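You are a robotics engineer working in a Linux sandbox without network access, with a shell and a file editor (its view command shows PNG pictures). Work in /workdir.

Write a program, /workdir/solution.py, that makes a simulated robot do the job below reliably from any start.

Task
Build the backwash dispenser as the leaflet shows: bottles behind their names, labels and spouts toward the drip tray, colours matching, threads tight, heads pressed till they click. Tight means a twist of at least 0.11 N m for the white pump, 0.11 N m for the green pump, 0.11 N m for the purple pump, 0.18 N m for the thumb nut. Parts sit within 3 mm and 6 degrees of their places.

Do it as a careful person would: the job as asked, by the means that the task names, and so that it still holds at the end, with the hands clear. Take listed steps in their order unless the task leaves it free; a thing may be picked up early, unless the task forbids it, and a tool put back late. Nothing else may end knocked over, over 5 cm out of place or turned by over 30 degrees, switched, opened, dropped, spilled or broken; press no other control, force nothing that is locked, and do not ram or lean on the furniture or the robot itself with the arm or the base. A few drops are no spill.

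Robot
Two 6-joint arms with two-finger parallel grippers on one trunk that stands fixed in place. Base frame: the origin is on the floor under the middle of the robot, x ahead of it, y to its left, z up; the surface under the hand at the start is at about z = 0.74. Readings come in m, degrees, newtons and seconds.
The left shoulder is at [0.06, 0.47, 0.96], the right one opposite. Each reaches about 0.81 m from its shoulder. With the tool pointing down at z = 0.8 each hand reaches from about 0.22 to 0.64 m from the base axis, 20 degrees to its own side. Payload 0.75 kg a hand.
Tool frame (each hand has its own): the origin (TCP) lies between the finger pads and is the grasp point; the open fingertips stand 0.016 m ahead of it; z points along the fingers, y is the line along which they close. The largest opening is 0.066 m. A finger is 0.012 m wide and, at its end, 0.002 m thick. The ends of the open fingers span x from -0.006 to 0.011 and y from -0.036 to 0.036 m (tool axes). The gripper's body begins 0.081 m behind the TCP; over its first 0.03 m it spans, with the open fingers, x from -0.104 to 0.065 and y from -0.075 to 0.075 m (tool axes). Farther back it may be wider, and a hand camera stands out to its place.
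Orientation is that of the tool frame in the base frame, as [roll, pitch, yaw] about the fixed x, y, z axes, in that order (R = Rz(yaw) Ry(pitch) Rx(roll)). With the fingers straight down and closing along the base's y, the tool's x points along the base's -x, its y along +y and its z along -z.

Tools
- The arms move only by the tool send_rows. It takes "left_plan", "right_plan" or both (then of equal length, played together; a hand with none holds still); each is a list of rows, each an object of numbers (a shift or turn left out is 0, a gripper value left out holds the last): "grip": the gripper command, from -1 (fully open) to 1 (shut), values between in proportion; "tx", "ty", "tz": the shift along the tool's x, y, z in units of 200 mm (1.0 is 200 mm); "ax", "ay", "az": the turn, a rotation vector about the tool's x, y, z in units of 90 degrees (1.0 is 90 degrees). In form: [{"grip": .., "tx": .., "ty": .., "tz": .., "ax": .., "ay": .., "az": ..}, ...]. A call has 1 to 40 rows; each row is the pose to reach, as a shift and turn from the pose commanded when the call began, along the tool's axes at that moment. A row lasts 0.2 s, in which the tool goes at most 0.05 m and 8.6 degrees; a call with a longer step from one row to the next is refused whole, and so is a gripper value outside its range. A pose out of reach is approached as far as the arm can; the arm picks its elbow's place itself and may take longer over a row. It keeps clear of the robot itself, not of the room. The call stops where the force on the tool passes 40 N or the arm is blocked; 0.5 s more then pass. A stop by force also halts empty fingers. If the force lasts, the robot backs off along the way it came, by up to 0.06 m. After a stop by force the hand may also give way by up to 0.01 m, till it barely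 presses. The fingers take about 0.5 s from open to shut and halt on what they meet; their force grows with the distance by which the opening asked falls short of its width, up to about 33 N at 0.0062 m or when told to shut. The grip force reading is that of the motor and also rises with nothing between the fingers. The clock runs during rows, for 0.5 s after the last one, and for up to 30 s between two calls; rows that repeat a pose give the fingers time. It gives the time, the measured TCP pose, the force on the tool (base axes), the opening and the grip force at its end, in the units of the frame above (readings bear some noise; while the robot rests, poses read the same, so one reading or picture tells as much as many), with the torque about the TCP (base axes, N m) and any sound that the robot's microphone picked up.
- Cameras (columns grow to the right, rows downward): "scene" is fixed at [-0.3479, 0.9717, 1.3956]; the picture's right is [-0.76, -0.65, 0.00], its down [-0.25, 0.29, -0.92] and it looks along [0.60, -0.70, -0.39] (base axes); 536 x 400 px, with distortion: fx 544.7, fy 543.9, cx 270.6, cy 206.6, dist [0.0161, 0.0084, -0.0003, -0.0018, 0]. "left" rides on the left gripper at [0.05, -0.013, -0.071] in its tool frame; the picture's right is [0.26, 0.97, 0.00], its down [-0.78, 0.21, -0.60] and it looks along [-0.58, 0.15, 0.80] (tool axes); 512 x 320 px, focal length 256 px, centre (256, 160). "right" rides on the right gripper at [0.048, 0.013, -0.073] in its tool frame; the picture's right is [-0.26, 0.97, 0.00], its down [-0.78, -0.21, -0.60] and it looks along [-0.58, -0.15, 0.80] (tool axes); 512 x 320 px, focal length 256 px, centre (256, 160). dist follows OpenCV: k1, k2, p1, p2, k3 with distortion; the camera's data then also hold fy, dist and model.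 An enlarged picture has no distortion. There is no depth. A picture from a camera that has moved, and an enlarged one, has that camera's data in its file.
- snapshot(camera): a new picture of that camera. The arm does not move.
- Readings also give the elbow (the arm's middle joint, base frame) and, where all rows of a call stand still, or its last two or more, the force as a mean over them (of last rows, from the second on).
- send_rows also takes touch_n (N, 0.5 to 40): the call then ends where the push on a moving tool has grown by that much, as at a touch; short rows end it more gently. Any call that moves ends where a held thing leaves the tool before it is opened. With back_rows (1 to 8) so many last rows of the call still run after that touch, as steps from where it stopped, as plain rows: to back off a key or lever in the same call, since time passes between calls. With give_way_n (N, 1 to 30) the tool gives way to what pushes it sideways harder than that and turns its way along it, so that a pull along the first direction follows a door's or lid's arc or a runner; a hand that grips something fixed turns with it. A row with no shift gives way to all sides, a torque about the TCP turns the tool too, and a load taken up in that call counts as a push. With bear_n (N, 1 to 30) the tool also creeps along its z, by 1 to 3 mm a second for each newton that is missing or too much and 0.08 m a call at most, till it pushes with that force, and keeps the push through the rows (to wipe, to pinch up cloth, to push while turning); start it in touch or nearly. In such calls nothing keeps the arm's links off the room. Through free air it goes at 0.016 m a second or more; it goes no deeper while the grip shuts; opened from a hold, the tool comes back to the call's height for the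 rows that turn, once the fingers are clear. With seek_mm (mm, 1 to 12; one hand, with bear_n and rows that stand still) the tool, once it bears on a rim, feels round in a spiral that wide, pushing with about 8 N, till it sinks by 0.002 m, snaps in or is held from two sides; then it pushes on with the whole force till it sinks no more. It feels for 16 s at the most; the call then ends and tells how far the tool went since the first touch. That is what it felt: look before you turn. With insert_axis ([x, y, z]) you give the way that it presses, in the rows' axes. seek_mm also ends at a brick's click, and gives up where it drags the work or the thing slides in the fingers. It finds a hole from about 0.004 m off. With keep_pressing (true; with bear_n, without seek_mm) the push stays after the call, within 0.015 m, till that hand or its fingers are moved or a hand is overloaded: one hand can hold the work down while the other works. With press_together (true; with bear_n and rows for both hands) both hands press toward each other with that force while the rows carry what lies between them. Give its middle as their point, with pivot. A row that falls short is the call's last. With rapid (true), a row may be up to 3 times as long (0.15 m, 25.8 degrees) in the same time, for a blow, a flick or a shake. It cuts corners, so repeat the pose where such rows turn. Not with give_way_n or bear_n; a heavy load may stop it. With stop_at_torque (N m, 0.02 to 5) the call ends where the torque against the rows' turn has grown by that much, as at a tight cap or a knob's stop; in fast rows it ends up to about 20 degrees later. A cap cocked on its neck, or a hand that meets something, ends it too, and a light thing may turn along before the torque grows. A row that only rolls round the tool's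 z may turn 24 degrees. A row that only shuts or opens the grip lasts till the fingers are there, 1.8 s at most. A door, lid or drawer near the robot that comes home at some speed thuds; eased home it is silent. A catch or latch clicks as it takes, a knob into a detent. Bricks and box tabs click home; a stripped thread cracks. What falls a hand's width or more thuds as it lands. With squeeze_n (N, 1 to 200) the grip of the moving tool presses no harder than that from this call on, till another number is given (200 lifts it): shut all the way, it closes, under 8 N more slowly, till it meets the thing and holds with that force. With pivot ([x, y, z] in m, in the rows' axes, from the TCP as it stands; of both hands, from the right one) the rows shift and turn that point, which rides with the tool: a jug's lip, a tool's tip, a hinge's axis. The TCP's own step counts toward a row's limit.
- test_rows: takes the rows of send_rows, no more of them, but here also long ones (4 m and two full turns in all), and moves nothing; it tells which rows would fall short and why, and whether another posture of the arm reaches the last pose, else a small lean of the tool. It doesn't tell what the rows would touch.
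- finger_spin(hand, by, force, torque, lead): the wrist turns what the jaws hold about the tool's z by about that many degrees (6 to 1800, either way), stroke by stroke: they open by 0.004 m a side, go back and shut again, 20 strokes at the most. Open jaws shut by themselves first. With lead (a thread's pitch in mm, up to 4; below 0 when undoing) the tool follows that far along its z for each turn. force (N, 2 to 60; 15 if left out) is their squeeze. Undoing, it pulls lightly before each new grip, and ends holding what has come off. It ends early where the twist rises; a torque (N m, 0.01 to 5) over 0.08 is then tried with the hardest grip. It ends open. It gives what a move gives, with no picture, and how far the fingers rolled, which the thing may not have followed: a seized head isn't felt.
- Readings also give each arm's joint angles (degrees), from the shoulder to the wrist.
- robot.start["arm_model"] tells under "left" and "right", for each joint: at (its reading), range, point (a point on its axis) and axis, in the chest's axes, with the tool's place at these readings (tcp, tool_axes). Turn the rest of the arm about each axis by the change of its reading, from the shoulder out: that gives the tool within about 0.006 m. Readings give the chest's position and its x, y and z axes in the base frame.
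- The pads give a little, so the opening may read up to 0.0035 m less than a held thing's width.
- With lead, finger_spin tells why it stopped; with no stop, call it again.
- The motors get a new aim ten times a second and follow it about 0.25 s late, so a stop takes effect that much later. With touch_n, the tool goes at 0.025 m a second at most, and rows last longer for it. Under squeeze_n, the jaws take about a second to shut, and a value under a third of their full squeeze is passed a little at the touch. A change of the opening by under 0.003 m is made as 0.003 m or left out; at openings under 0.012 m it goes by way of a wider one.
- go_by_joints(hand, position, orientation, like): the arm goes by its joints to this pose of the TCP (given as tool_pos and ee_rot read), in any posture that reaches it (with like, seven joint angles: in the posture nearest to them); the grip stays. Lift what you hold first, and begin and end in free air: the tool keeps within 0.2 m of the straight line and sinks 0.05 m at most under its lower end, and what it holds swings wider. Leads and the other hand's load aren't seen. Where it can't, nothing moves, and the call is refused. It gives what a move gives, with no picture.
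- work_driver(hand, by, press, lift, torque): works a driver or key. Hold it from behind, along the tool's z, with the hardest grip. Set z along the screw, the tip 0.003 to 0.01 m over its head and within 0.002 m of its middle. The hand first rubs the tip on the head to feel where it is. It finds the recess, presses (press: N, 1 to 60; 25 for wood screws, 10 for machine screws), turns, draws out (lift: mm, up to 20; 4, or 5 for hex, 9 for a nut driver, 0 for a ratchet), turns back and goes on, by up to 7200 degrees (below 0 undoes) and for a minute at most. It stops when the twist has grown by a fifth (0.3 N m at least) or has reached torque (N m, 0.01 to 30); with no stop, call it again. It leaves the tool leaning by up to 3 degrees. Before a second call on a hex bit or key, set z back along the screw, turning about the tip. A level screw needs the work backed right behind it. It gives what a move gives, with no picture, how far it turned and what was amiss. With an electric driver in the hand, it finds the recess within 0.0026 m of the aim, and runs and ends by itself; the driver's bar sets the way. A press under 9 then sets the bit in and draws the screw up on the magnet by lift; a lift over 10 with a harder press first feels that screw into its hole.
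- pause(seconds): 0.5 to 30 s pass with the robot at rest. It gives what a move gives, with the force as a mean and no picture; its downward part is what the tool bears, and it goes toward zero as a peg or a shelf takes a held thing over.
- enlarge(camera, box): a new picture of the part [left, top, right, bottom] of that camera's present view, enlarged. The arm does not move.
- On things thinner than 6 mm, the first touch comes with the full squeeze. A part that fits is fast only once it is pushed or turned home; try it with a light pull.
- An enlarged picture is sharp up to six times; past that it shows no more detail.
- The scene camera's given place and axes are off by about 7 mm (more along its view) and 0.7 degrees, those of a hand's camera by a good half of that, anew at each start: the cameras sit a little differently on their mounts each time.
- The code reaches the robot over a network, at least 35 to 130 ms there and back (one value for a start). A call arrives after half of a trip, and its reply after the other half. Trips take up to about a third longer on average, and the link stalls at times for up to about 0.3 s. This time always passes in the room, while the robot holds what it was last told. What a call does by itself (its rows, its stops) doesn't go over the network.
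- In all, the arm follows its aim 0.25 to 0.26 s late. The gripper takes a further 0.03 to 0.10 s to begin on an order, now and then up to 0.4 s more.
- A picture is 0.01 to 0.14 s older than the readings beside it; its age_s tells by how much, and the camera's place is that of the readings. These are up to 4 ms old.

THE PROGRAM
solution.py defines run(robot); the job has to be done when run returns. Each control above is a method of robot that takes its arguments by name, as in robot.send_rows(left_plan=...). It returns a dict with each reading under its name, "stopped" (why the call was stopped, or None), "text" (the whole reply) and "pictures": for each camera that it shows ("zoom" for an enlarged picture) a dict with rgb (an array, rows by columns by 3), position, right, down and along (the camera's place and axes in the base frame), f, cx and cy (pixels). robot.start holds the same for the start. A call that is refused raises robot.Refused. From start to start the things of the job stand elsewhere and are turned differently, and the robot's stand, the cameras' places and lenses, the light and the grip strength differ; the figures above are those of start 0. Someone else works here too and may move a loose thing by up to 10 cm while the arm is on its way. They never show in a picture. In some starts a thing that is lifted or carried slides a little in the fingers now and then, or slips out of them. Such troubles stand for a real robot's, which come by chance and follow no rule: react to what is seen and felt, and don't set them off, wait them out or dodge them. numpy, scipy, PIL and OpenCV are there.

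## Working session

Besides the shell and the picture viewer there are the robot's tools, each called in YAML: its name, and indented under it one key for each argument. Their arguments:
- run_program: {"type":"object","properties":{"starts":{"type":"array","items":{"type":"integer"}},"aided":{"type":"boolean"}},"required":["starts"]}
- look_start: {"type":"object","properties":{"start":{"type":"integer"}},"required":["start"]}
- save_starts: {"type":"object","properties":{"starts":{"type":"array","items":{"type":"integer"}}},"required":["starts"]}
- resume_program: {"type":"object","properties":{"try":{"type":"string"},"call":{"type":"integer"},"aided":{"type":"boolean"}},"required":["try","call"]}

Start 0 reads:
clock: 0.0
left_tool_pos: [0.2876, 0.0313, 1.0708]
left_ee_rot: [178.8, -0.7, 179.7]
left_contact_force: [0.1, 0.5, -0.7]
left_wrist_torque: [-0.03, 0.01, 0.0]
left_finger_gap: 0.066
left_grasp_force: 0.0
left_joint angles: [62.6, 33.1, 0.0, 39.1, 0.1, 109.2, 62.3]
left_elbow: [0.158, 0.2798, 1.1791]
right_tool_pos: [0.3629, -0.2065, 1.0188]
right_ee_rot: [-179.3, -0.9, -179.7]
right_contact_force: [0.9, 0.2, -0.2]
right_wrist_torque: [-0.03, -0.01, -0.02]
right_finger_gap: 0.066
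right_grasp_force: 0.0
right_joint angles: [41.0, 9.3, 0.0, 86.1, 0.1, 85.9, 40.7]
right_elbow: [0.141, -0.4, 1.2471]
chest position: [0.0001, -0.0, 0.9601]
chest axes: [[1.0, 0.0, 0.0], [0.0, 1.0, 0.0], [0.0, 0.0, 1.0]]
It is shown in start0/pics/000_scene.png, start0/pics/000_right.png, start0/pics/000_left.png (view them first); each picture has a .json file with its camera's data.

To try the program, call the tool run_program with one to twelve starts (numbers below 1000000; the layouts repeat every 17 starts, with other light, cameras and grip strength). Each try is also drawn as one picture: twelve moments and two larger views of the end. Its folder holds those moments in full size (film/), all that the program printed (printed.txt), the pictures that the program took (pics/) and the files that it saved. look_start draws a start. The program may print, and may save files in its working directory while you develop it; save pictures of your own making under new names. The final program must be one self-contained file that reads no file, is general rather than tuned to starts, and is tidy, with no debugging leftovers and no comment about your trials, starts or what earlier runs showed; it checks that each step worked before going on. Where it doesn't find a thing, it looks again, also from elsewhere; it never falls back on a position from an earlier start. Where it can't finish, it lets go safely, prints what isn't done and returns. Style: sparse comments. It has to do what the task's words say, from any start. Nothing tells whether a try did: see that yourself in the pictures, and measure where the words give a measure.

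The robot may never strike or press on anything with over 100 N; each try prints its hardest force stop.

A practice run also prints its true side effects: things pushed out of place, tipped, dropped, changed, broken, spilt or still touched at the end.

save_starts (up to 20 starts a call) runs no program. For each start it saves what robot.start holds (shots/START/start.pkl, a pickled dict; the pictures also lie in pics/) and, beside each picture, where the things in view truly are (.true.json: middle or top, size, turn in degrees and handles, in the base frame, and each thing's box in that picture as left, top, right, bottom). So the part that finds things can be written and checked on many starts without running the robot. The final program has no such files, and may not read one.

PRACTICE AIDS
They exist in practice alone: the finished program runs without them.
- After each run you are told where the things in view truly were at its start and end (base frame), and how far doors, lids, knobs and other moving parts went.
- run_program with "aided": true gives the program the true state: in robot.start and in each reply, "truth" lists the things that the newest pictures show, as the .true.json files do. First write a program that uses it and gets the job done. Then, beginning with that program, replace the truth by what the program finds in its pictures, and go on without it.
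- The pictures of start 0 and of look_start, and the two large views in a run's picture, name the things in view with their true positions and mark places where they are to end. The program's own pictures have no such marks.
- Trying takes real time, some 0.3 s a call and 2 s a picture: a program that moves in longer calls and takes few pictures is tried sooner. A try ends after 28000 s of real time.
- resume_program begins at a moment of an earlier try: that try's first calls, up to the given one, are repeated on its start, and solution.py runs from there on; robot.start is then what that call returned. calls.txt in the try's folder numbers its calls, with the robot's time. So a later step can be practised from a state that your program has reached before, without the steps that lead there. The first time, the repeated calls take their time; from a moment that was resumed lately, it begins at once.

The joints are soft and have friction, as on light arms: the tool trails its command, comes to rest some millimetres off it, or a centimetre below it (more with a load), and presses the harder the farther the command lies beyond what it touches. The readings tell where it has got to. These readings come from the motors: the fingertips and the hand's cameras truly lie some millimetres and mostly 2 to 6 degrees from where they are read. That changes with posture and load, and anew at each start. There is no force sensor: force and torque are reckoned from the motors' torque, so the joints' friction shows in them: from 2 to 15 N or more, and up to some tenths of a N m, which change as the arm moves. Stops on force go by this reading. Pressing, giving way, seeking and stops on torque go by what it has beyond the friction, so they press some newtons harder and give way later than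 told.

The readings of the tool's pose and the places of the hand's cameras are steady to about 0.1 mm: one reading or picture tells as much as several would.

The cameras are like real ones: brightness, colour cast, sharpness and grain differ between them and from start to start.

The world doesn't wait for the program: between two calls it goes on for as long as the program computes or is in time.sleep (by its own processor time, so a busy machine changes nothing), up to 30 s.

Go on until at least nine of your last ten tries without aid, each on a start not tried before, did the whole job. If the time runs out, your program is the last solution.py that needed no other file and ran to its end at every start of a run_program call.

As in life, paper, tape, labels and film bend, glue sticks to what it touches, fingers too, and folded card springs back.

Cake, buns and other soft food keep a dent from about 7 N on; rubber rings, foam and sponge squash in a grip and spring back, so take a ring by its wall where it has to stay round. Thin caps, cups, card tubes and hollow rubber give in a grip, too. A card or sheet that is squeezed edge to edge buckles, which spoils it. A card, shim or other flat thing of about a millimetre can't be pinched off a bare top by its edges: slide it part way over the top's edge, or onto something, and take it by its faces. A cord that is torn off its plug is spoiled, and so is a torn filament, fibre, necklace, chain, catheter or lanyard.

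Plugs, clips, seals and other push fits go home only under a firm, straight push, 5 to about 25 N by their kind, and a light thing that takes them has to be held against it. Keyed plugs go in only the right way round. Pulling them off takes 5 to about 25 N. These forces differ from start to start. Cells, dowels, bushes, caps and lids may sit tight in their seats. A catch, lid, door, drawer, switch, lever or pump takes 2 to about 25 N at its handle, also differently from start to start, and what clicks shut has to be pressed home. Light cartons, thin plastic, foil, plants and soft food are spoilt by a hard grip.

```bash
cd /workdir; ls -laR . | head -50; nproc; free -g; python3 -c "import sys, numpy, scipy, cv2; print(sys.version, numpy.__version__, scipy.__version__, cv2.__version__)"; cat start0/pics/*.json
```

```text
.:
total 16
drwxr-xr-x  4 agent agent 4096 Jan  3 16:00 .
drwxr-xr-x 22 root  root  4096 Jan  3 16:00 ..
drwxr-xr-x  2 agent agent 4096 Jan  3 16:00 pics
drwxr-xr-x  3 agent agent 4096 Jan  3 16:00 start0

./pics:
total 8
drwxr-xr-x 2 agent agent 4096 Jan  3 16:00 .
drwxr-xr-x 4 agent agent 4096 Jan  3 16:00 ..

./start0:
total 12
drwxr-xr-x 3 agent agent 4096 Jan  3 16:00 .
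drwxr-xr-x 4 agent agent 4096 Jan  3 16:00 ..
drwxr-xr-x 2 agent agent 4096 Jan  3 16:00 pics

./start0/pics:
total 856
drwxr-xr-x 2 agent agent   4096 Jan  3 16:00 .
drwxr-xr-x 3 agent agent   4096 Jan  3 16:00 ..
-rw-r--r-- 1 agent agent    197 Jan  1  1970 000_left.json
-rw-r--r-- 1 agent agent 248008 Jan  1  1970 000_left.png
-rw-r--r-- 1 agent agent    198 Jan  1  1970 000_right.json
-rw-r--r-- 1 agent agent 241665 Jan  1  1970 000_right.png
-rw-r--r-- 1 agent agent    279 Jan  1  1970 000_scene.json
-rw-r--r-- 1 agent agent 357324 Jan  1  1970 000_scene.png
2
               total        used        free      shared  buff/cache   available
Mem:               3           0           3           0           0           3
Swap:              0           0           0
3.13.15 (main, Aug  5 2026, 12:25:43) [GCC 15.3.0] 2.3.5 1.16.1 4.12.0
{"position": [0.2389, 0.0173, 1.1432], "right": [-0.2515, 0.9676, 0.0227], "down": [0.783, 0.1896, 0.5924], "along": [0.5689, 0.1668, -0.8053], "f": 255.9, "cx": 256.0, "cy": 160.0, "age_s": 0.034}{"position": [0.316, -0.1927, 1.0916], "right": [0.2503, 0.968, -0.0177], "down": [0.7859, -0.1925, 0.5877], "along": [0.5654, -0.161, -0.8089], "f": 255.9, "cx": 256.0, "cy": 160.0, "age_s": 0.023}{"position": [-0.3479, 0.9717, 1.3956], "right": [-0.7576, -0.6527, 0.0], "down": [-0.2529, 0.2935, -0.9219], "along": [0.6017, -0.6984, -0.3875], "f": 544.7, "cx": 270.6, "cy": 206.6, "fy": 543.9, "dist": [0.0161, 0.0084, -0.0003, -0.0018, 0], "model": "radial", "age_s": 0.047}
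```

View /workdir/start0/pics/000_scene.png

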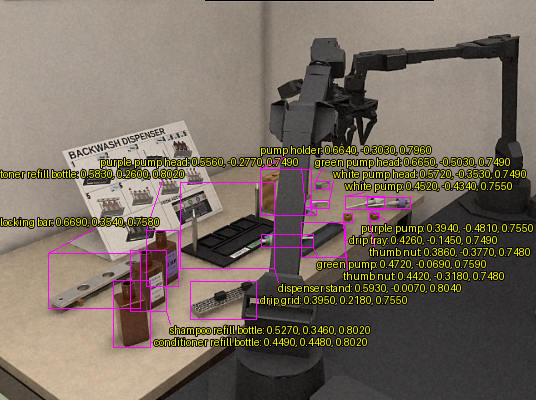

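View /workdir/start0/pics/000_right.png

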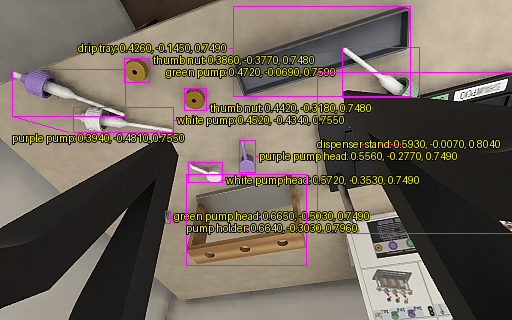

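View /workdir/start0/pics/000_left.png

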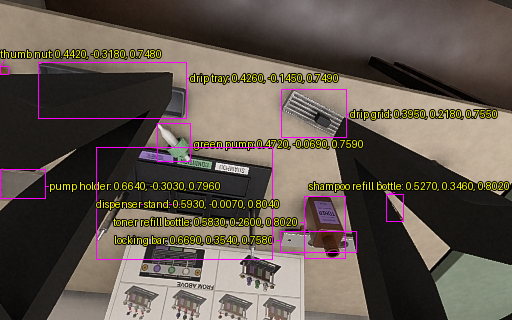

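save_starts:
  starts: [0,1,2,3,4,5,6,7,8,9,10,11,12,13,14,15,16]

```text
shots/0: start.pkl, pics/000_scene.true.json, pics/000_right.true.json, pics/000_left.true.json
shots/1: start.pkl, pics/000_scene.true.json, pics/000_right.true.json, pics/000_left.true.json
shots/2: start.pkl, pics/000_scene.true.json, pics/000_right.true.json, pics/000_left.true.json
shots/3: start.pkl, pics/000_scene.true.json, pics/000_right.true.json, pics/000_left.true.json
shots/4: start.pkl, pics/000_scene.true.json, pics/000_right.true.json, pics/000_left.true.json
shots/5: start.pkl, pics/000_scene.true.json, pics/000_right.true.json, pics/000_left.true.json
shots/6: start.pkl, pics/000_scene.true.json, pics/000_right.true.json, pics/000_left.true.json
shots/7: start.pkl, pics/000_scene.true.json, pics/000_right.true.json, pics/000_left.true.json
shots/8: start.pkl, pics/000_scene.true.json, pics/000_right.true.json, pics/000_left.true.json
shots/9: start.pkl, pics/000_scene.true.json, pics/000_right.true.json, pics/000_left.true.json
shots/10: start.pkl, pics/000_scene.true.json, pics/000_right.true.json, pics/000_left.true.json
shots/11: start.pkl, pics/000_scene.true.json, pics/000_right.true.json, pics/000_left.true.json
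shots/12: start.pkl, pics/000_scene.true.json, pics/000_right.true.json, pics/000_left.true.json
shots/13: start.pkl, pics/000_scene.true.json, pics/000_right.true.json, pics/000_left.true.json
shots/14: start.pkl, pics/000_scene.true.json, pics/000_right.true.json, pics/000_left.true.json
shots/15: start.pkl, pics/000_scene.true.json, pics/000_right.true.json, pics/000_left.true.json
shots/16: start.pkl, pics/000_scene.true.json, pics/000_right.true.json, pics/000_left.true.json
```

```bash
cd /workdir; cat > solution.py <<'EOF'
import numpy as np, pickle
def run(robot):
    s = robot.start
    print({k: v for k, v in s.items() if k != 'pictures'})
    print(dir(robot))
    r = robot.enlarge(camera='scene', box=[50, 110, 230, 270])
    print({k: v for k, v in r.items() if k != 'pictures'})
    r = robot.enlarge(camera='scene', box=[60, 120, 150, 190])
    r = robot.enlarge(camera='scene', box=[130, 115, 220, 185])
    r = robot.enlarge(camera='scene', box=[80, 180, 170, 260])
    r = robot.enlarge(camera='scene', box=[140, 170, 230, 250])
    r = robot.enlarge(camera='scene', box=[40, 210, 220, 350])
    r = robot.enlarge(camera='scene', box=[170, 170, 290, 280])
    r = robot.enlarge(camera='left', box=[100, 220, 310, 320])
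    r = robot.enlarge(camera='left', box=[90, 120, 280, 260])
    r = robot.enlarge(camera='right', box=[0, 50, 220, 150])
    r = robot.enlarge(camera='right', box=[170, 130, 320, 270])
EOF
```

```text
(no output)
```

run_program:
  starts: [0]
  aided: true

```text
start 0: the program ran to its end; ended at 1 s after 11 calls; force stops 0; side effects: none; picture: runs/002_start0/film.png
truly, at the start (base frame, m): shampoo refill bottle middle [0.527, 0.346, 0.802], turned -87.0 degrees; conditioner refill bottle middle [0.449, 0.448, 0.802], turned 71.0 degrees; toner refill bottle middle [0.583, 0.26, 0.802], turned -82.0 degrees; locking bar middle [0.669, 0.354, 0.758], turned -84.0 degrees; drip tray middle [0.426, -0.145, 0.749], turned -87.0 degrees; drip grid middle [0.395, 0.218, 0.755], turned -103.0 degrees; white pump middle [0.452, -0.434, 0.755], turned 64.0 degrees; white pump head middle [0.572, -0.353, 0.749], turned -44.0 degrees; green pump middle [0.472, -0.069, 0.759], turned 120.0 degrees; green pump head middle [0.665, -0.503, 0.749], turned -13.0 degrees; purple pump middle [0.394, -0.481, 0.755], turned 49.0 degrees; purple pump head middle [0.556, -0.277, 0.749], turned -96.0 degrees; thumb nut middle [0.386, -0.377, 0.748], turned -159.0 degrees; thumb nut middle [0.442, -0.318, 0.748], turned -112.0 degrees; pump holder middle [0.664, -0.303, 0.796], turned -87.0 degrees; dispenser stand middle [0.593, -0.007, 0.804], turned -87.0 degrees
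truly, at the end (base frame, m): shampoo refill bottle middle [0.527, 0.346, 0.802], turned -87.0 degrees; conditioner refill bottle middle [0.449, 0.448, 0.802], turned 71.0 degrees; toner refill bottle middle [0.583, 0.26, 0.802], turned -82.0 degrees; locking bar middle [0.669, 0.354, 0.758], turned -84.0 degrees; drip tray middle [0.426, -0.145, 0.749], turned -87.0 degrees; drip grid middle [0.395, 0.218, 0.755], turned -103.0 degrees; white pump middle [0.452, -0.434, 0.755], turned 64.0 degrees; white pump head middle [0.572, -0.353, 0.749], turned -44.0 degrees; green pump middle [0.472, -0.069, 0.759], turned 120.0 degrees; green pump head middle [0.665, -0.503, 0.749], turned -13.0 degrees; purple pump middle [0.394, -0.481, 0.755], turned 49.0 degrees; purple pump head middle [0.556, -0.277, 0.749], turned -96.0 degrees; thumb nut middle [0.386, -0.377, 0.748], turned -159.0 degrees; thumb nut middle [0.442, -0.318, 0.748], turned -112.0 degrees; pump holder middle [0.664, -0.303, 0.796], turned -87.0 degrees; dispenser stand middle [0.593, -0.007, 0.804], turned -87.0 degrees
swer', '_n', 'start']
{'stopped': None, 'text': '2.47 times; it has an f, cx and cy of its own', '2.47 times; it has an f, cx and cy of its own': '', 'truth': [{'name': 'shampoo refill bottle', 'centre': [0.527, 0.346, 0.802], 'size': [0.052, 0.052, 0.124], 'yaw': -87.0, 'tilt': 0, 'foot_top_z': [0.74, 0.864]}, {'name': 'conditioner refill bottle', 'centre': [0.449, 0.448, 0.802], 'size': [0.052, 0.052, 0.124], 'yaw': 71.0, 'tilt': 0, 'foot_top_z': [0.74, 0.864]}, {'name': 'toner refill bottle', 'centre': [0.583, 0.26, 0.802], 'size': [0.052, 0.052, 0.124], 'yaw': -82.0, 'tilt': 0, 'foot_top_z': [0.74, 0.864]}, {'name': 'locking bar', 'centre': [0.669, 0.354, 0.758], 'size': [0.288, 0.042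, 0.008], 'yaw': -84.0, 'tilt': 0, 'foot_top_z': [0.754, 0.762]}, {'name': 'drip tray', 'centre': [0.426, -0.145, 0.749], 'size': [0.21, 0.046, 0.018], 'yaw': -87.0, 'tilt': 0, 'foot_top_z': [0.74, 0.758]}, {'name': 'drip grid', 'centre': [0.395, 0.218, 0.755], 'size': [0.202, 0.038, 0.03], 'yaw': -103.0, 'tilt': 0, 'foot_top_z': [0.74, 0.77]}, {'name': 'white pump', 'centre': [0.452, -0.434, 0.755], 'size': [0.034, 0.034, 0.139], 'yaw': 64.0, 'tilt': 88, 'foot_top_z': [0.735, 0.775]}, {'name': 'white pump head', 'centre': [0.572, -0.353, 0.749], 'size': [0.026, 0.059, 0.019], 'yaw': -44.0, 'tilt': 0, 'foot_top_z': [0.74, 0.759]}, {'name': 'green pump', 'centre': [0.472, -0.069, 0.759], 'size': [0.034, 0.034, 0.139], 'yaw': 120.0, 'tilt': 93, 'foot_top_z': [0.736, 0.782]}, {'name': 'green pump head', 'centre': [0.665, -0.503, 0.749], 'size': [0.026, 0.059, 0.019], 'yaw': -13.0, 'tilt': 0, 'foot_top_z': [0.74, 0.759]}, {'name': 'purple pump', 'centre': [0.394, -0.481, 0.755], 'size': [0.034, 0.034, 0.139], 'yaw': 49.0, 'tilt': 88, 'foot_top_z': [0.735, 0.775]}, {'name': 'purple pump head', 'centre': [0.556, -0.277, 0.749], 'size': [0.026, 0.059, 0.019], 'yaw': -96.0, 'tilt': 0, 'foot_top_z': [0.74, 0.759]}, {'name': 'thumb nut', 'centre': [0.386, -0.377, 0.748], 'size': [0.027, 0.027, 0.017], 'yaw': -159.0, 'tilt': 0, 'foot_top_z': [0.74, 0.757]}, {'name': 'thumb nut', 'centre': [0.442, -0.318, 0.748], 'size': [0.027, 0.027, 0.017], 'yaw': -112.0, 'tilt': 0, 'foot_top_z': [0.74, 0.757]}, {'name': 'pump holder', 'centre': [0.664, -0.303, 0.796], 'size': [0.19, 0.07, 0.113], 'yaw': -87.0, 'tilt': 0, 'foot_top_z': [0.74, 0.853]}, {'name': 'dispenser stand', 'centre': [0.593, -0.007, 0.804], 'size': [0.292, 0.152, 0.128], 'yaw': -87.0, 'tilt': 0, 'foot_top_z': [0.74, 0.868]}]}
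```

```bash
cd /workdir; ls -R runs | head -60; head -c 9000 runs/002_start0/printed.txt; cat runs/002_start0/calls.txt
```

```text
runs:
002_start0

runs/002_start0:
calls.txt
film
film.png
pics
printed.txt
solution.py

runs/002_start0/film:
00_0s.png
01_0s.png
02_0s.png
03_0s.png
04_0s.png
05_0s.png
06_1s.png
07_1s.png
08_1s.png
09_1s.png
10_1s.png
11_1s.png

runs/002_start0/pics:
000_left.json
000_left.png
000_right.json
000_right.png
000_scene.json
000_scene.png
001_zoom.json
001_zoom.png
002_zoom.json
002_zoom.png
003_zoom.json
003_zoom.png
004_zoom.json
004_zoom.png
005_zoom.json
005_zoom.png
006_zoom.json
006_zoom.png
007_zoom.json
007_zoom.png
008_zoom.json
008_zoom.png
009_zoom.json
009_zoom.png
010_zoom.json
010_zoom.png
011_zoom.json
011_zoom.png
{'stopped': None, 'text': 'clock: 0.0\nleft_tool_pos: [0.2876, 0.0313, 1.0708]\nleft_ee_rot: [178.8, -0.7, 179.7]\nleft_contact_force: [0.1, 0.5, -0.7]\nleft_wrist_torque: [-0.03, 0.01, 0.0]\nleft_finger_gap: 0.066\nleft_grasp_force: 0.0\nleft_joint angles: [62.6, 33.1, 0.0, 39.1, 0.1, 109.2, 62.3]\nleft_elbow: [0.158, 0.2798, 1.1791]\nright_tool_pos: [0.3629, -0.2065, 1.0188]\nright_ee_rot: [-179.3, -0.9, -179.7]\nright_contact_force: [0.9, 0.2, -0.2]\nright_wrist_torque: [-0.03, -0.01, -0.02]\nright_finger_gap: 0.066\nright_grasp_force: 0.0\nright_joint angles: [41.0, 9.3, 0.0, 86.1, 0.1, 85.9, 40.7]\nright_elbow: [0.141, -0.4, 1.2471]\nchest position: [0.0001, -0.0, 0.9601]\nchest axes: [[1.0, 0.0, 0.0], [0.0, 1.0, 0.0], [0.0, 0.0, 1.0]]', 'clock': 0.0, 'left_tool_pos': [0.2876, 0.0313, 1.0708], 'left_ee_rot': [178.8, -0.7, 179.7], 'left_contact_force': [0.1, 0.5, -0.7], 'left_wrist_torque': [-0.03, 0.01, 0.0], 'left_finger_gap': 0.066, 'left_grasp_force': 0.0, 'left_joint angles': [62.6, 33.1, 0.0, 39.1, 0.1, 109.2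, 62.3], 'left_elbow': [0.158, 0.2798, 1.1791], 'right_tool_pos': [0.3629, -0.2065, 1.0188], 'right_ee_rot': [-179.3, -0.9, -179.7], 'right_contact_force': [0.9, 0.2, -0.2], 'right_wrist_torque': [-0.03, -0.01, -0.02], 'right_finger_gap': 0.066, 'right_grasp_force': 0.0, 'right_joint angles': [41.0, 9.3, 0.0, 86.1, 0.1, 85.9, 40.7], 'right_elbow': [0.141, -0.4, 1.2471], 'chest position': [0.0001, -0.0, 0.9601], 'chest axes': [[1.0, 0.0, 0.0], [0.0, 1.0, 0.0], [0.0, 0.0, 1.0]], 'truth': [{'name': 'shampoo refill bottle', 'centre': [0.527, 0.346, 0.802], 'size': [0.052, 0.052, 0.124], 'yaw': -87.0, 'tilt': 0, 'foot_top_z': [0.74, 0.864]}, {'name': 'conditioner refill bottle', 'centre': [0.449, 0.448, 0.802], 'size': [0.052, 0.052, 0.124], 'yaw': 71.0, 'tilt': 0, 'foot_top_z': [0.74, 0.864]}, {'name': 'toner refill bottle', 'centre': [0.583, 0.26, 0.802], 'size': [0.052, 0.052, 0.124], 'yaw': -82.0, 'tilt': 0, 'foot_top_z': [0.74, 0.864]}, {'name': 'locking bar', 'centre': [0.669, 0.354, 0.758], 'size': [0.288, 0.042, 0.008], 'yaw': -84.0, 'tilt': 0, 'foot_top_z': [0.754, 0.762]}, {'name': 'drip tray', 'centre': [0.426, -0.145, 0.749], 'size': [0.21, 0.046, 0.018], 'yaw': -87.0, 'tilt': 0, 'foot_top_z': [0.74, 0.758]}, {'name': 'drip grid', 'centre': [0.395, 0.218, 0.755], 'size': [0.202, 0.038, 0.03], 'yaw': -103.0, 'tilt': 0, 'foot_top_z': [0.74, 0.77]}, {'name': 'white pump', 'centre': [0.452, -0.434, 0.755], 'size': [0.034, 0.034, 0.139], 'yaw': 64.0, 'tilt': 88, 'foot_top_z': [0.735, 0.775]}, {'name': 'white pump head', 'centre': [0.572, -0.353, 0.749], 'size': [0.026, 0.059, 0.019], 'yaw': -44.0, 'tilt': 0, 'foot_top_z': [0.74, 0.759]}, {'name': 'green pump', 'centre': [0.472, -0.069, 0.759], 'size': [0.034, 0.034, 0.139], 'yaw': 120.0, 'tilt': 93, 'foot_top_z': [0.736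, 0.782]}, {'name': 'green pump head', 'centre': [0.665, -0.503, 0.749], 'size': [0.026, 0.059, 0.019], 'yaw': -13.0, 'tilt': 0, 'foot_top_z': [0.74, 0.759]}, {'name': 'purple pump', 'centre': [0.394, -0.481, 0.755], 'size': [0.034, 0.034, 0.139], 'yaw': 49.0, 'tilt': 88, 'foot_top_z': [0.735, 0.775]}, {'name': 'purple pump head', 'centre': [0.556, -0.277, 0.749], 'size': [0.026, 0.059, 0.019], 'yaw': -96.0, 'tilt': 0, 'foot_top_z': [0.74, 0.759]}, {'name': 'thumb nut', 'centre': [0.386, -0.377, 0.748], 'size': [0.027, 0.027, 0.017], 'yaw': -159.0, 'tilt': 0, 'foot_top_z': [0.74, 0.757]}, {'name': 'thumb nut', 'centre': [0.442, -0.318, 0.748], 'size': [0.027, 0.027, 0.017], 'yaw': -112.0, 'tilt': 0, 'foot_top_z': [0.74, 0.757]}, {'name': 'pump holder', 'centre': [0.664, -0.303, 0.796], 'size': [0.19, 0.07, 0.113], 'yaw': -87.0, 'tilt': 0, 'foot_top_z': [0.74, 0.853]}, {'name': 'dispenser stand', 'centre': [0.593, -0.007, 0.804], 'size': [0.292, 0.152, 0.128], 'yaw': -87.0, 'tilt': 0, 'foot_top_z': [0.74, 0.868]}], 'arm_model': {'left': {'at': [62.58, 33.06, 0.0, 39.15, 0.06, 109.23, 62.27], 'range': [[-175.0, 175.0], [-104.0, 70.0], [0.0, 0.0], [2.0, 178.0], [-175.0, 175.0], [-105.0, 126.0], [-175.0, 175.0]], 'point': [[0.06, 0.47, -0.048], [0.06, 0.47, 0.0], [0.06, 0.47, 0.0], [0.1583, 0.2804, 0.2189], [0.246, 0.1114, 0.28], [0.2899, 0.0268, 0.3106], [0.2886, 0.0291, 0.2059]], 'axis': [[0.0, 0.0, -1.0], [0.8877, 0.4605, 0.0], [0.0, 0.0, 0.0], [0.8877, 0.4605, 0.0], [-0.4384, 0.8452, -0.3055], [0.8878, 0.4602, -0.001], [0.0124, -0.0218, 0.9997]], 'slides': [False, False, False, False, False, False, False], 'tcp': [0.2875, 0.0312, 0.1109], 'tool_axes': [[-0.9999, 0.0049, 0.0117], [0.0052, 0.9998, 0.0218], [-0.0116, 0.0218, -0.9997]]}, 'right': {'at': [41.01, 9.25, 0.0, 86.1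, 0.08, 85.88, 40.66], 'range': [[-175.0, 175.0], [-104.0, 70.0], [0.0, 0.0], [2.0, 178.0], [-175.0, 175.0], [-105.0, 126.0], [-175.0, 175.0]], 'point': [[0.06, -0.47, -0.0481], [0.06, -0.47, 0.0], [0.06, -0.47, 0.0], [0.1407, -0.3998, 0.2865], [0.291, -0.2691, 0.2679], [0.3661, -0.2038, 0.2585], [0.3643, -0.2051, 0.1538]], 'axis': [[0.0, 0.0, 1.0], [-0.6562, 0.7546, 0.0], [0.0, 0.0, 0.0], [-0.6562, 0.7546, 0.0], [0.7513, 0.6534, -0.0933], [-0.6561, 0.7546, 0.0014], [-0.0172, -0.0131, -0.9998]], 'slides': [False, False, False, False, False, False, False], 'tcp': [0.3628, -0.2064, 0.0588], 'tool_axes': [[-0.9999, -0.0051, 0.0165], [-0.0053, 0.9999, -0.013], [-0.0164, -0.0131, -0.9998]]}}}
['Refused', '__class__', '__copy__', '__deepcopy__', '__delattr__', '__dict__', '__dir__', '__doc__', '__eq__', '__firstlineno__', '__format__', '__ge__', '__getattr__', '__getattribute__', '__getstate__', '__gt__', '__hash__', '__init__', '__init_subclass__', '__le__', '__lt__', '__module__', '__ne__', '__new__', '__reduce__', '__reduce_ex__', '__repr__', '__setattr__', '__sizeof__', '__static_attributes__', '__str__', '__subclasshook__', '__weakref__', '_answer', '_n', 'start']
{'stopped': None, 'text': '2.47 times; it has an f, cx and cy of its own', '2.47 times; it has an f, cx and cy of its own': '', 'truth': [{'name': 'shampoo refill bottle', 'centre': [0.527, 0.346, 0.802], 'size': [0.052, 0.052, 0.124], 'yaw': -87.0, 'tilt': 0, 'foot_top_z': [0.74, 0.864]}, {'name': 'conditioner refill bottle', 'centre': [0.449, 0.448, 0.802], 'size': [0.052, 0.052, 0.124], 'yaw': 71.0, 'tilt': 0, 'foot_top_z': [0.74, 0.864]}, {'name': 'toner refill bottle', 'centre': [0.583, 0.26, 0.802], 'size': [0.052, 0.052, 0.124], 'yaw': -82.0, 'tilt': 0, 'foot_top_z': [0.74, 0.864]}, {'name': 'locking bar',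 'centre': [0.669, 0.354, 0.758], 'size': [0.288, 0.042, 0.008], 'yaw': -84.0, 'tilt': 0, 'foot_top_z': [0.754, 0.762]}, {'name': 'drip tray', 'centre': [0.426, -0.145, 0.749], 'size': [0.21, 0.046, 0.018], 'yaw': -87.0, 'tilt': 0, 'foot_top_z': [0.74, 0.758]}, {'name': 'drip grid', 'centre': [0.395, 0.218, 0.755], 'size': [0.202, 0.038, 0.03], 'yaw': -103.0, 'tilt': 0, 'foot_top_z': [0.74, 0.77]}, {'name': 'white pump', 'centre': [0.452, -0.434, 0.755], 'size': [0.034, 0.034, 0.139], 'yaw': 64.0, 'tilt': 88, 'foot_top_z': [0.735, 0.775]}, {'name': 'white pump head', 'centre': [0.572, -0.353, 0.749], 'size': [0.026, 0.059, 0.019], 'yaw': -44.0, 'tilt': 0, 'foot_top_z': [0.74, 0.759]}, {'name': 'green pump', 'centre': [0.472, -0.069, 0.759], 'size': [0.034, 0.034, 0.139], 'yaw': 120.0, 'tilt': 93, 'foot_top_z': [0.736, 0.782]}, {'name': 'green pump head', 'centre': [0.665, -0.503, 0.749], 'size': [0.026, 0.059, 0.019], 'yaw': -13.0, 'tilt': 0, 'foot_top_z': [0.74, 0.759]}, {'name': 'purple pump', 'centre': [0.394, -0.481, 0.755], 'size': [0.034, 0.034, 0.139], 'yaw': 49.0, 'tilt': 88, 'foot_top_z': [0.735, 0.775]}, {'name': 'purple pump head', 'centre': [0.556, -0.277, 0.749], 'size': [0.026, 0.059, 0.019], 'yaw': -96.0, 'tilt': 0, 'foot_top_z': [0.74, 0.759]}, {'name': 'thumb nut', 'centre': [0.386, -0.377, 0.748], 'size': [0.027, 0.027, 0.017], 'yaw': -159.0, 'tilt': 0, 'foot_top_z': [0.74, 0.757]}, {'name': 'thumb nut', 'centre': [0.442, -0.318, 0.748], 'size': [0.027, 0.027, 0.017], 'yaw': -112.0, 'tilt': 0, 'foot_top_z': [0.74, 0.757]}, {'name': 'pump holder', 'centre': [0.664, -0.303, 0.796], 'size': [0.19, 0.07, 0.113], 'yaw': -87.0, 'tilt': 0, 'foot_top_z': [0.74, 0.853]}, {'name': 'dispenser stand', 'centre': [0.593, -0.007, 0.804], 'size': [0.292, 0.152, 0.128],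 'yaw': -87.0, 'tilt': 0, 'foot_top_z': [0.74, 0.868]}]}
1 0.1 s enlarge
2 0.2 s enlarge
3 0.3 s enlarge
4 0.5 s enlarge
5 0.6 s enlarge
6 0.7 s enlarge
7 0.9 s enlarge
8 1.0 s enlarge
9 1.1 s enlarge
10 1.2 s enlarge
11 1.4 s enlarge
```

View /workdir/runs/002_start0/film.png

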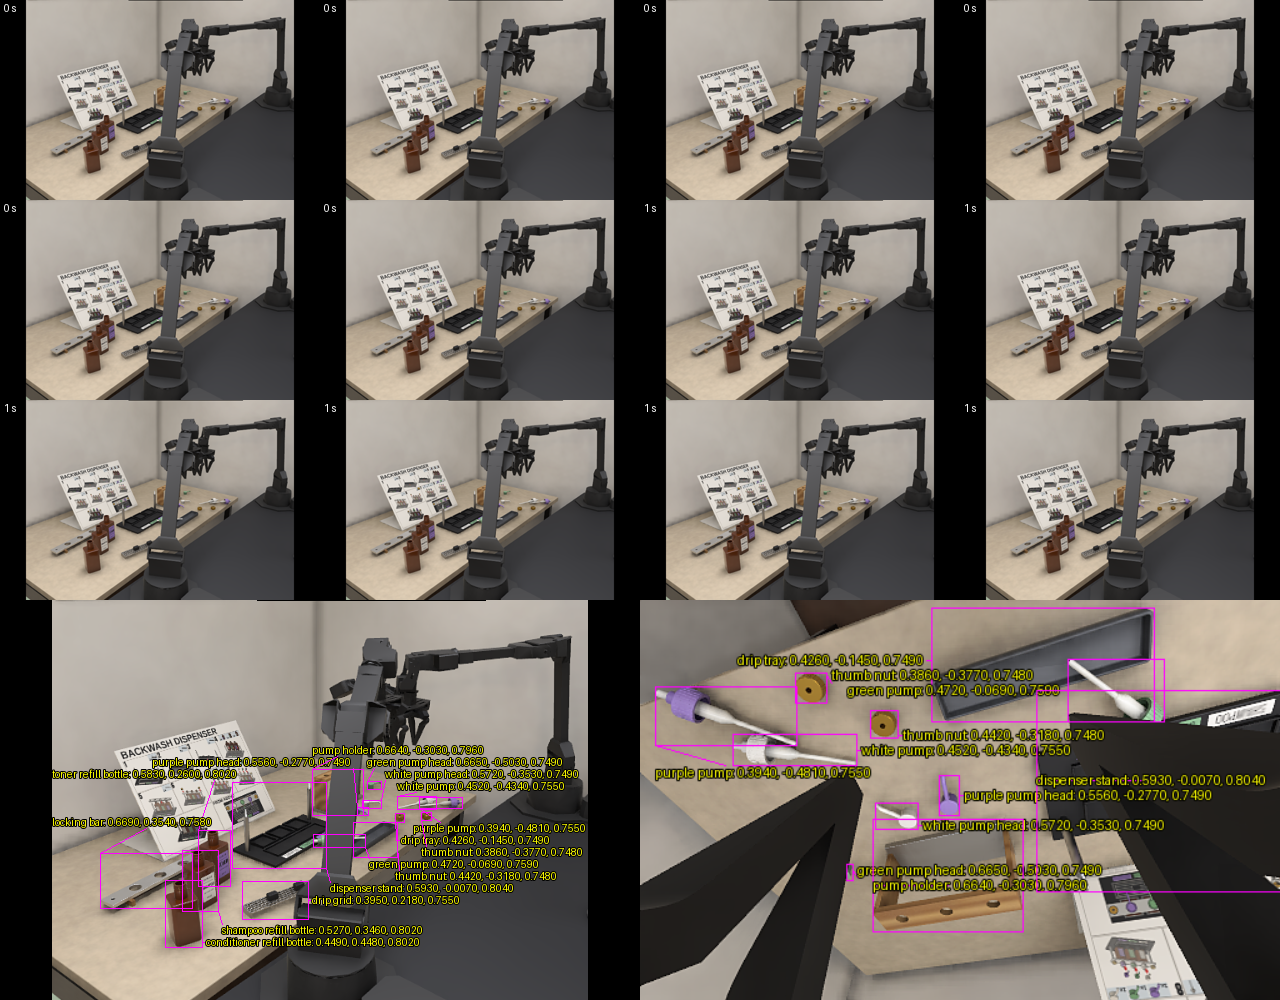

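View /workdir/runs/002_start0/pics/001_zoom.png

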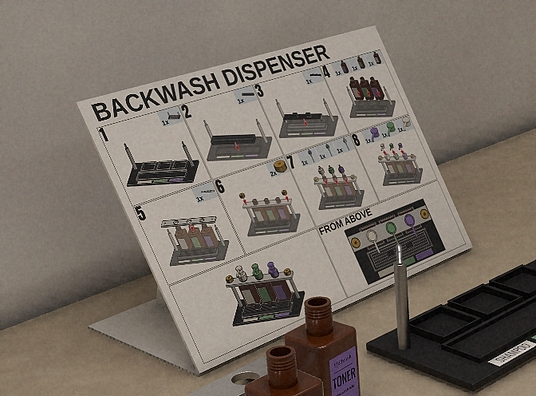

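```bash
cd /workdir; mkdir -p tools tmp; cat > tools/mont.py <<'EOF'
import sys
from PIL import Image, ImageDraw
def mont(files, out, cols=2, scale=1.0):
    ims=[Image.open(f).convert('RGB') for f in files]
    ims=[i.resize((int(i.width*scale),int(i.height*scale)),Image.LANCZOS) for i in ims]
    w=max(i.width for i in ims); h=max(i.height for i in ims)
    rows=(len(ims)+cols-1)//cols
    M=Image.new('RGB',(w*cols,h*rows))
    d=ImageDraw.Draw(M)
    for k,i in enumerate(ims):
        M.paste(i,((k%cols)*w,(k//cols)*h))
        d.text(((k%cols)*w+2,(k//cols)*h+2),'/'.join(files[k].split('/')[-3:]),fill=(255,255,0))
    M.save(out)
if __name__=='__main__':
    mont(sys.argv[4:],sys.argv[1],int(sys.argv[2]),float(sys.argv[3]))
EOF
python3 tools/mont.py tmp/a.png 2 1.3 runs/002_start0/pics/00[2-5]_zoom.png; python3 tools/mont.py tmp/b.png 2 1.3 runs/002_start0/pics/00[6-9]_zoom.png runs/002_start0/pics/01[01]_zoom.png; cat shots/0/pics/000_scene.true.json | head -c 2500
```

```text
{"time_s": 0.0, "things": [{"name": "shampoo refill bottle", "centre": [0.527, 0.346, 0.802], "size": [0.052, 0.052, 0.124], "yaw": -87.0, "tilt": 0, "foot_top_z": [0.74, 0.864], "box": [130, 250, 166, 311]}, {"name": "conditioner refill bottle", "centre": [0.449, 0.448, 0.802], "size": [0.052, 0.052, 0.124], "yaw": 71.0, "tilt": 0, "foot_top_z": [0.74, 0.864], "box": [113, 280, 150, 347]}, {"name": "toner refill bottle", "centre": [0.583, 0.26, 0.802], "size": [0.052, 0.052, 0.124], "yaw": -82.0, "tilt": 0, "foot_top_z": [0.74, 0.864], "box": [146, 230, 178, 286]}, {"name": "locking bar", "centre": [0.669, 0.354, 0.758], "size": [0.288, 0.042, 0.008], "yaw": -84.0, "tilt": 0, "foot_top_z": [0.754, 0.762], "box": [48, 253, 140, 308]}, {"name": "drip tray", "centre": [0.426, -0.145, 0.749], "size":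 [0.21, 0.046, 0.018], "yaw": -87.0, "tilt": 0, "foot_top_z": [0.74, 0.758], "box": [301, 222, 345, 257]}, {"name": "drip grid", "centre": [0.395, 0.218, 0.755], "size": [0.202, 0.038, 0.03], "yaw": -103.0, "tilt": 0, "foot_top_z": [0.74, 0.77], "box": [190, 281, 256, 319]}, {"name": "white pump", "centre": [0.452, -0.434, 0.755], "size": [0.034, 0.034, 0.139], "yaw": 64.0, "tilt": 88, "foot_top_z": [0.735, 0.775], "box": [345, 196, 384, 209]}, {"name": "white pump head", "centre": [0.572, -0.353, 0.749], "size": [0.026, 0.059, 0.019], "yaw": -44.0, "tilt": 0, "foot_top_z": [0.74, 0.759], "box": [310, 200, 329, 208]}, {"name": "green pump", "centre": [0.472, -0.069, 0.759], "size": [0.034, 0.034, 0.139], "yaw": 120.0, "tilt": 93, "foot_top_z": [0.736, 0.782], "box": [261, 234, 313, 247]}, {"name": "green pump head", "centre": [0.665, -0.503, 0.749], "size": [0.026, 0.059, 0.019], "yaw": -13.0, "tilt": 0, "foot_top_z": [0.74, 0.759], "box": [315, 181, 329, 189]}, {"name": "purple pump", "centre": [0.394, -0.481, 0.755], "size": [0.034, 0.034, 0.139], "yaw": 49.0, "tilt": 88, "foot_top_z": [0.735, 0.775], "box": [367, 197, 410, 208]}, {"name": "purple pump head", "centre": [0.556, -0.277, 0.749], "size": [0.026, 0.059, 0.019], "yaw": -96.0, "tilt": 0, "foot_top_z": [0.74, 0.759], "box": [305, 207, 316, 215]}, {"name": "thumb nut", "centre": [0.386, -0.377, 0.748], "size": [0.027, 0.027, 0.017], "yaw": -159.0, "tilt": 0, "foot_top_z": [0.74, 0.757], "box": [369, 212, 379, 220]}, {"name": "thumb nut", "centre": [0.442, -0.318, 0.748], "size": [0.027, 0.027, 0.017], "yaw": -112.0, "tilt": 0, "foot_top_z": [0.74, 0.757], "box": [343, 213, 352, 222]}, {"name": "pump hold
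```

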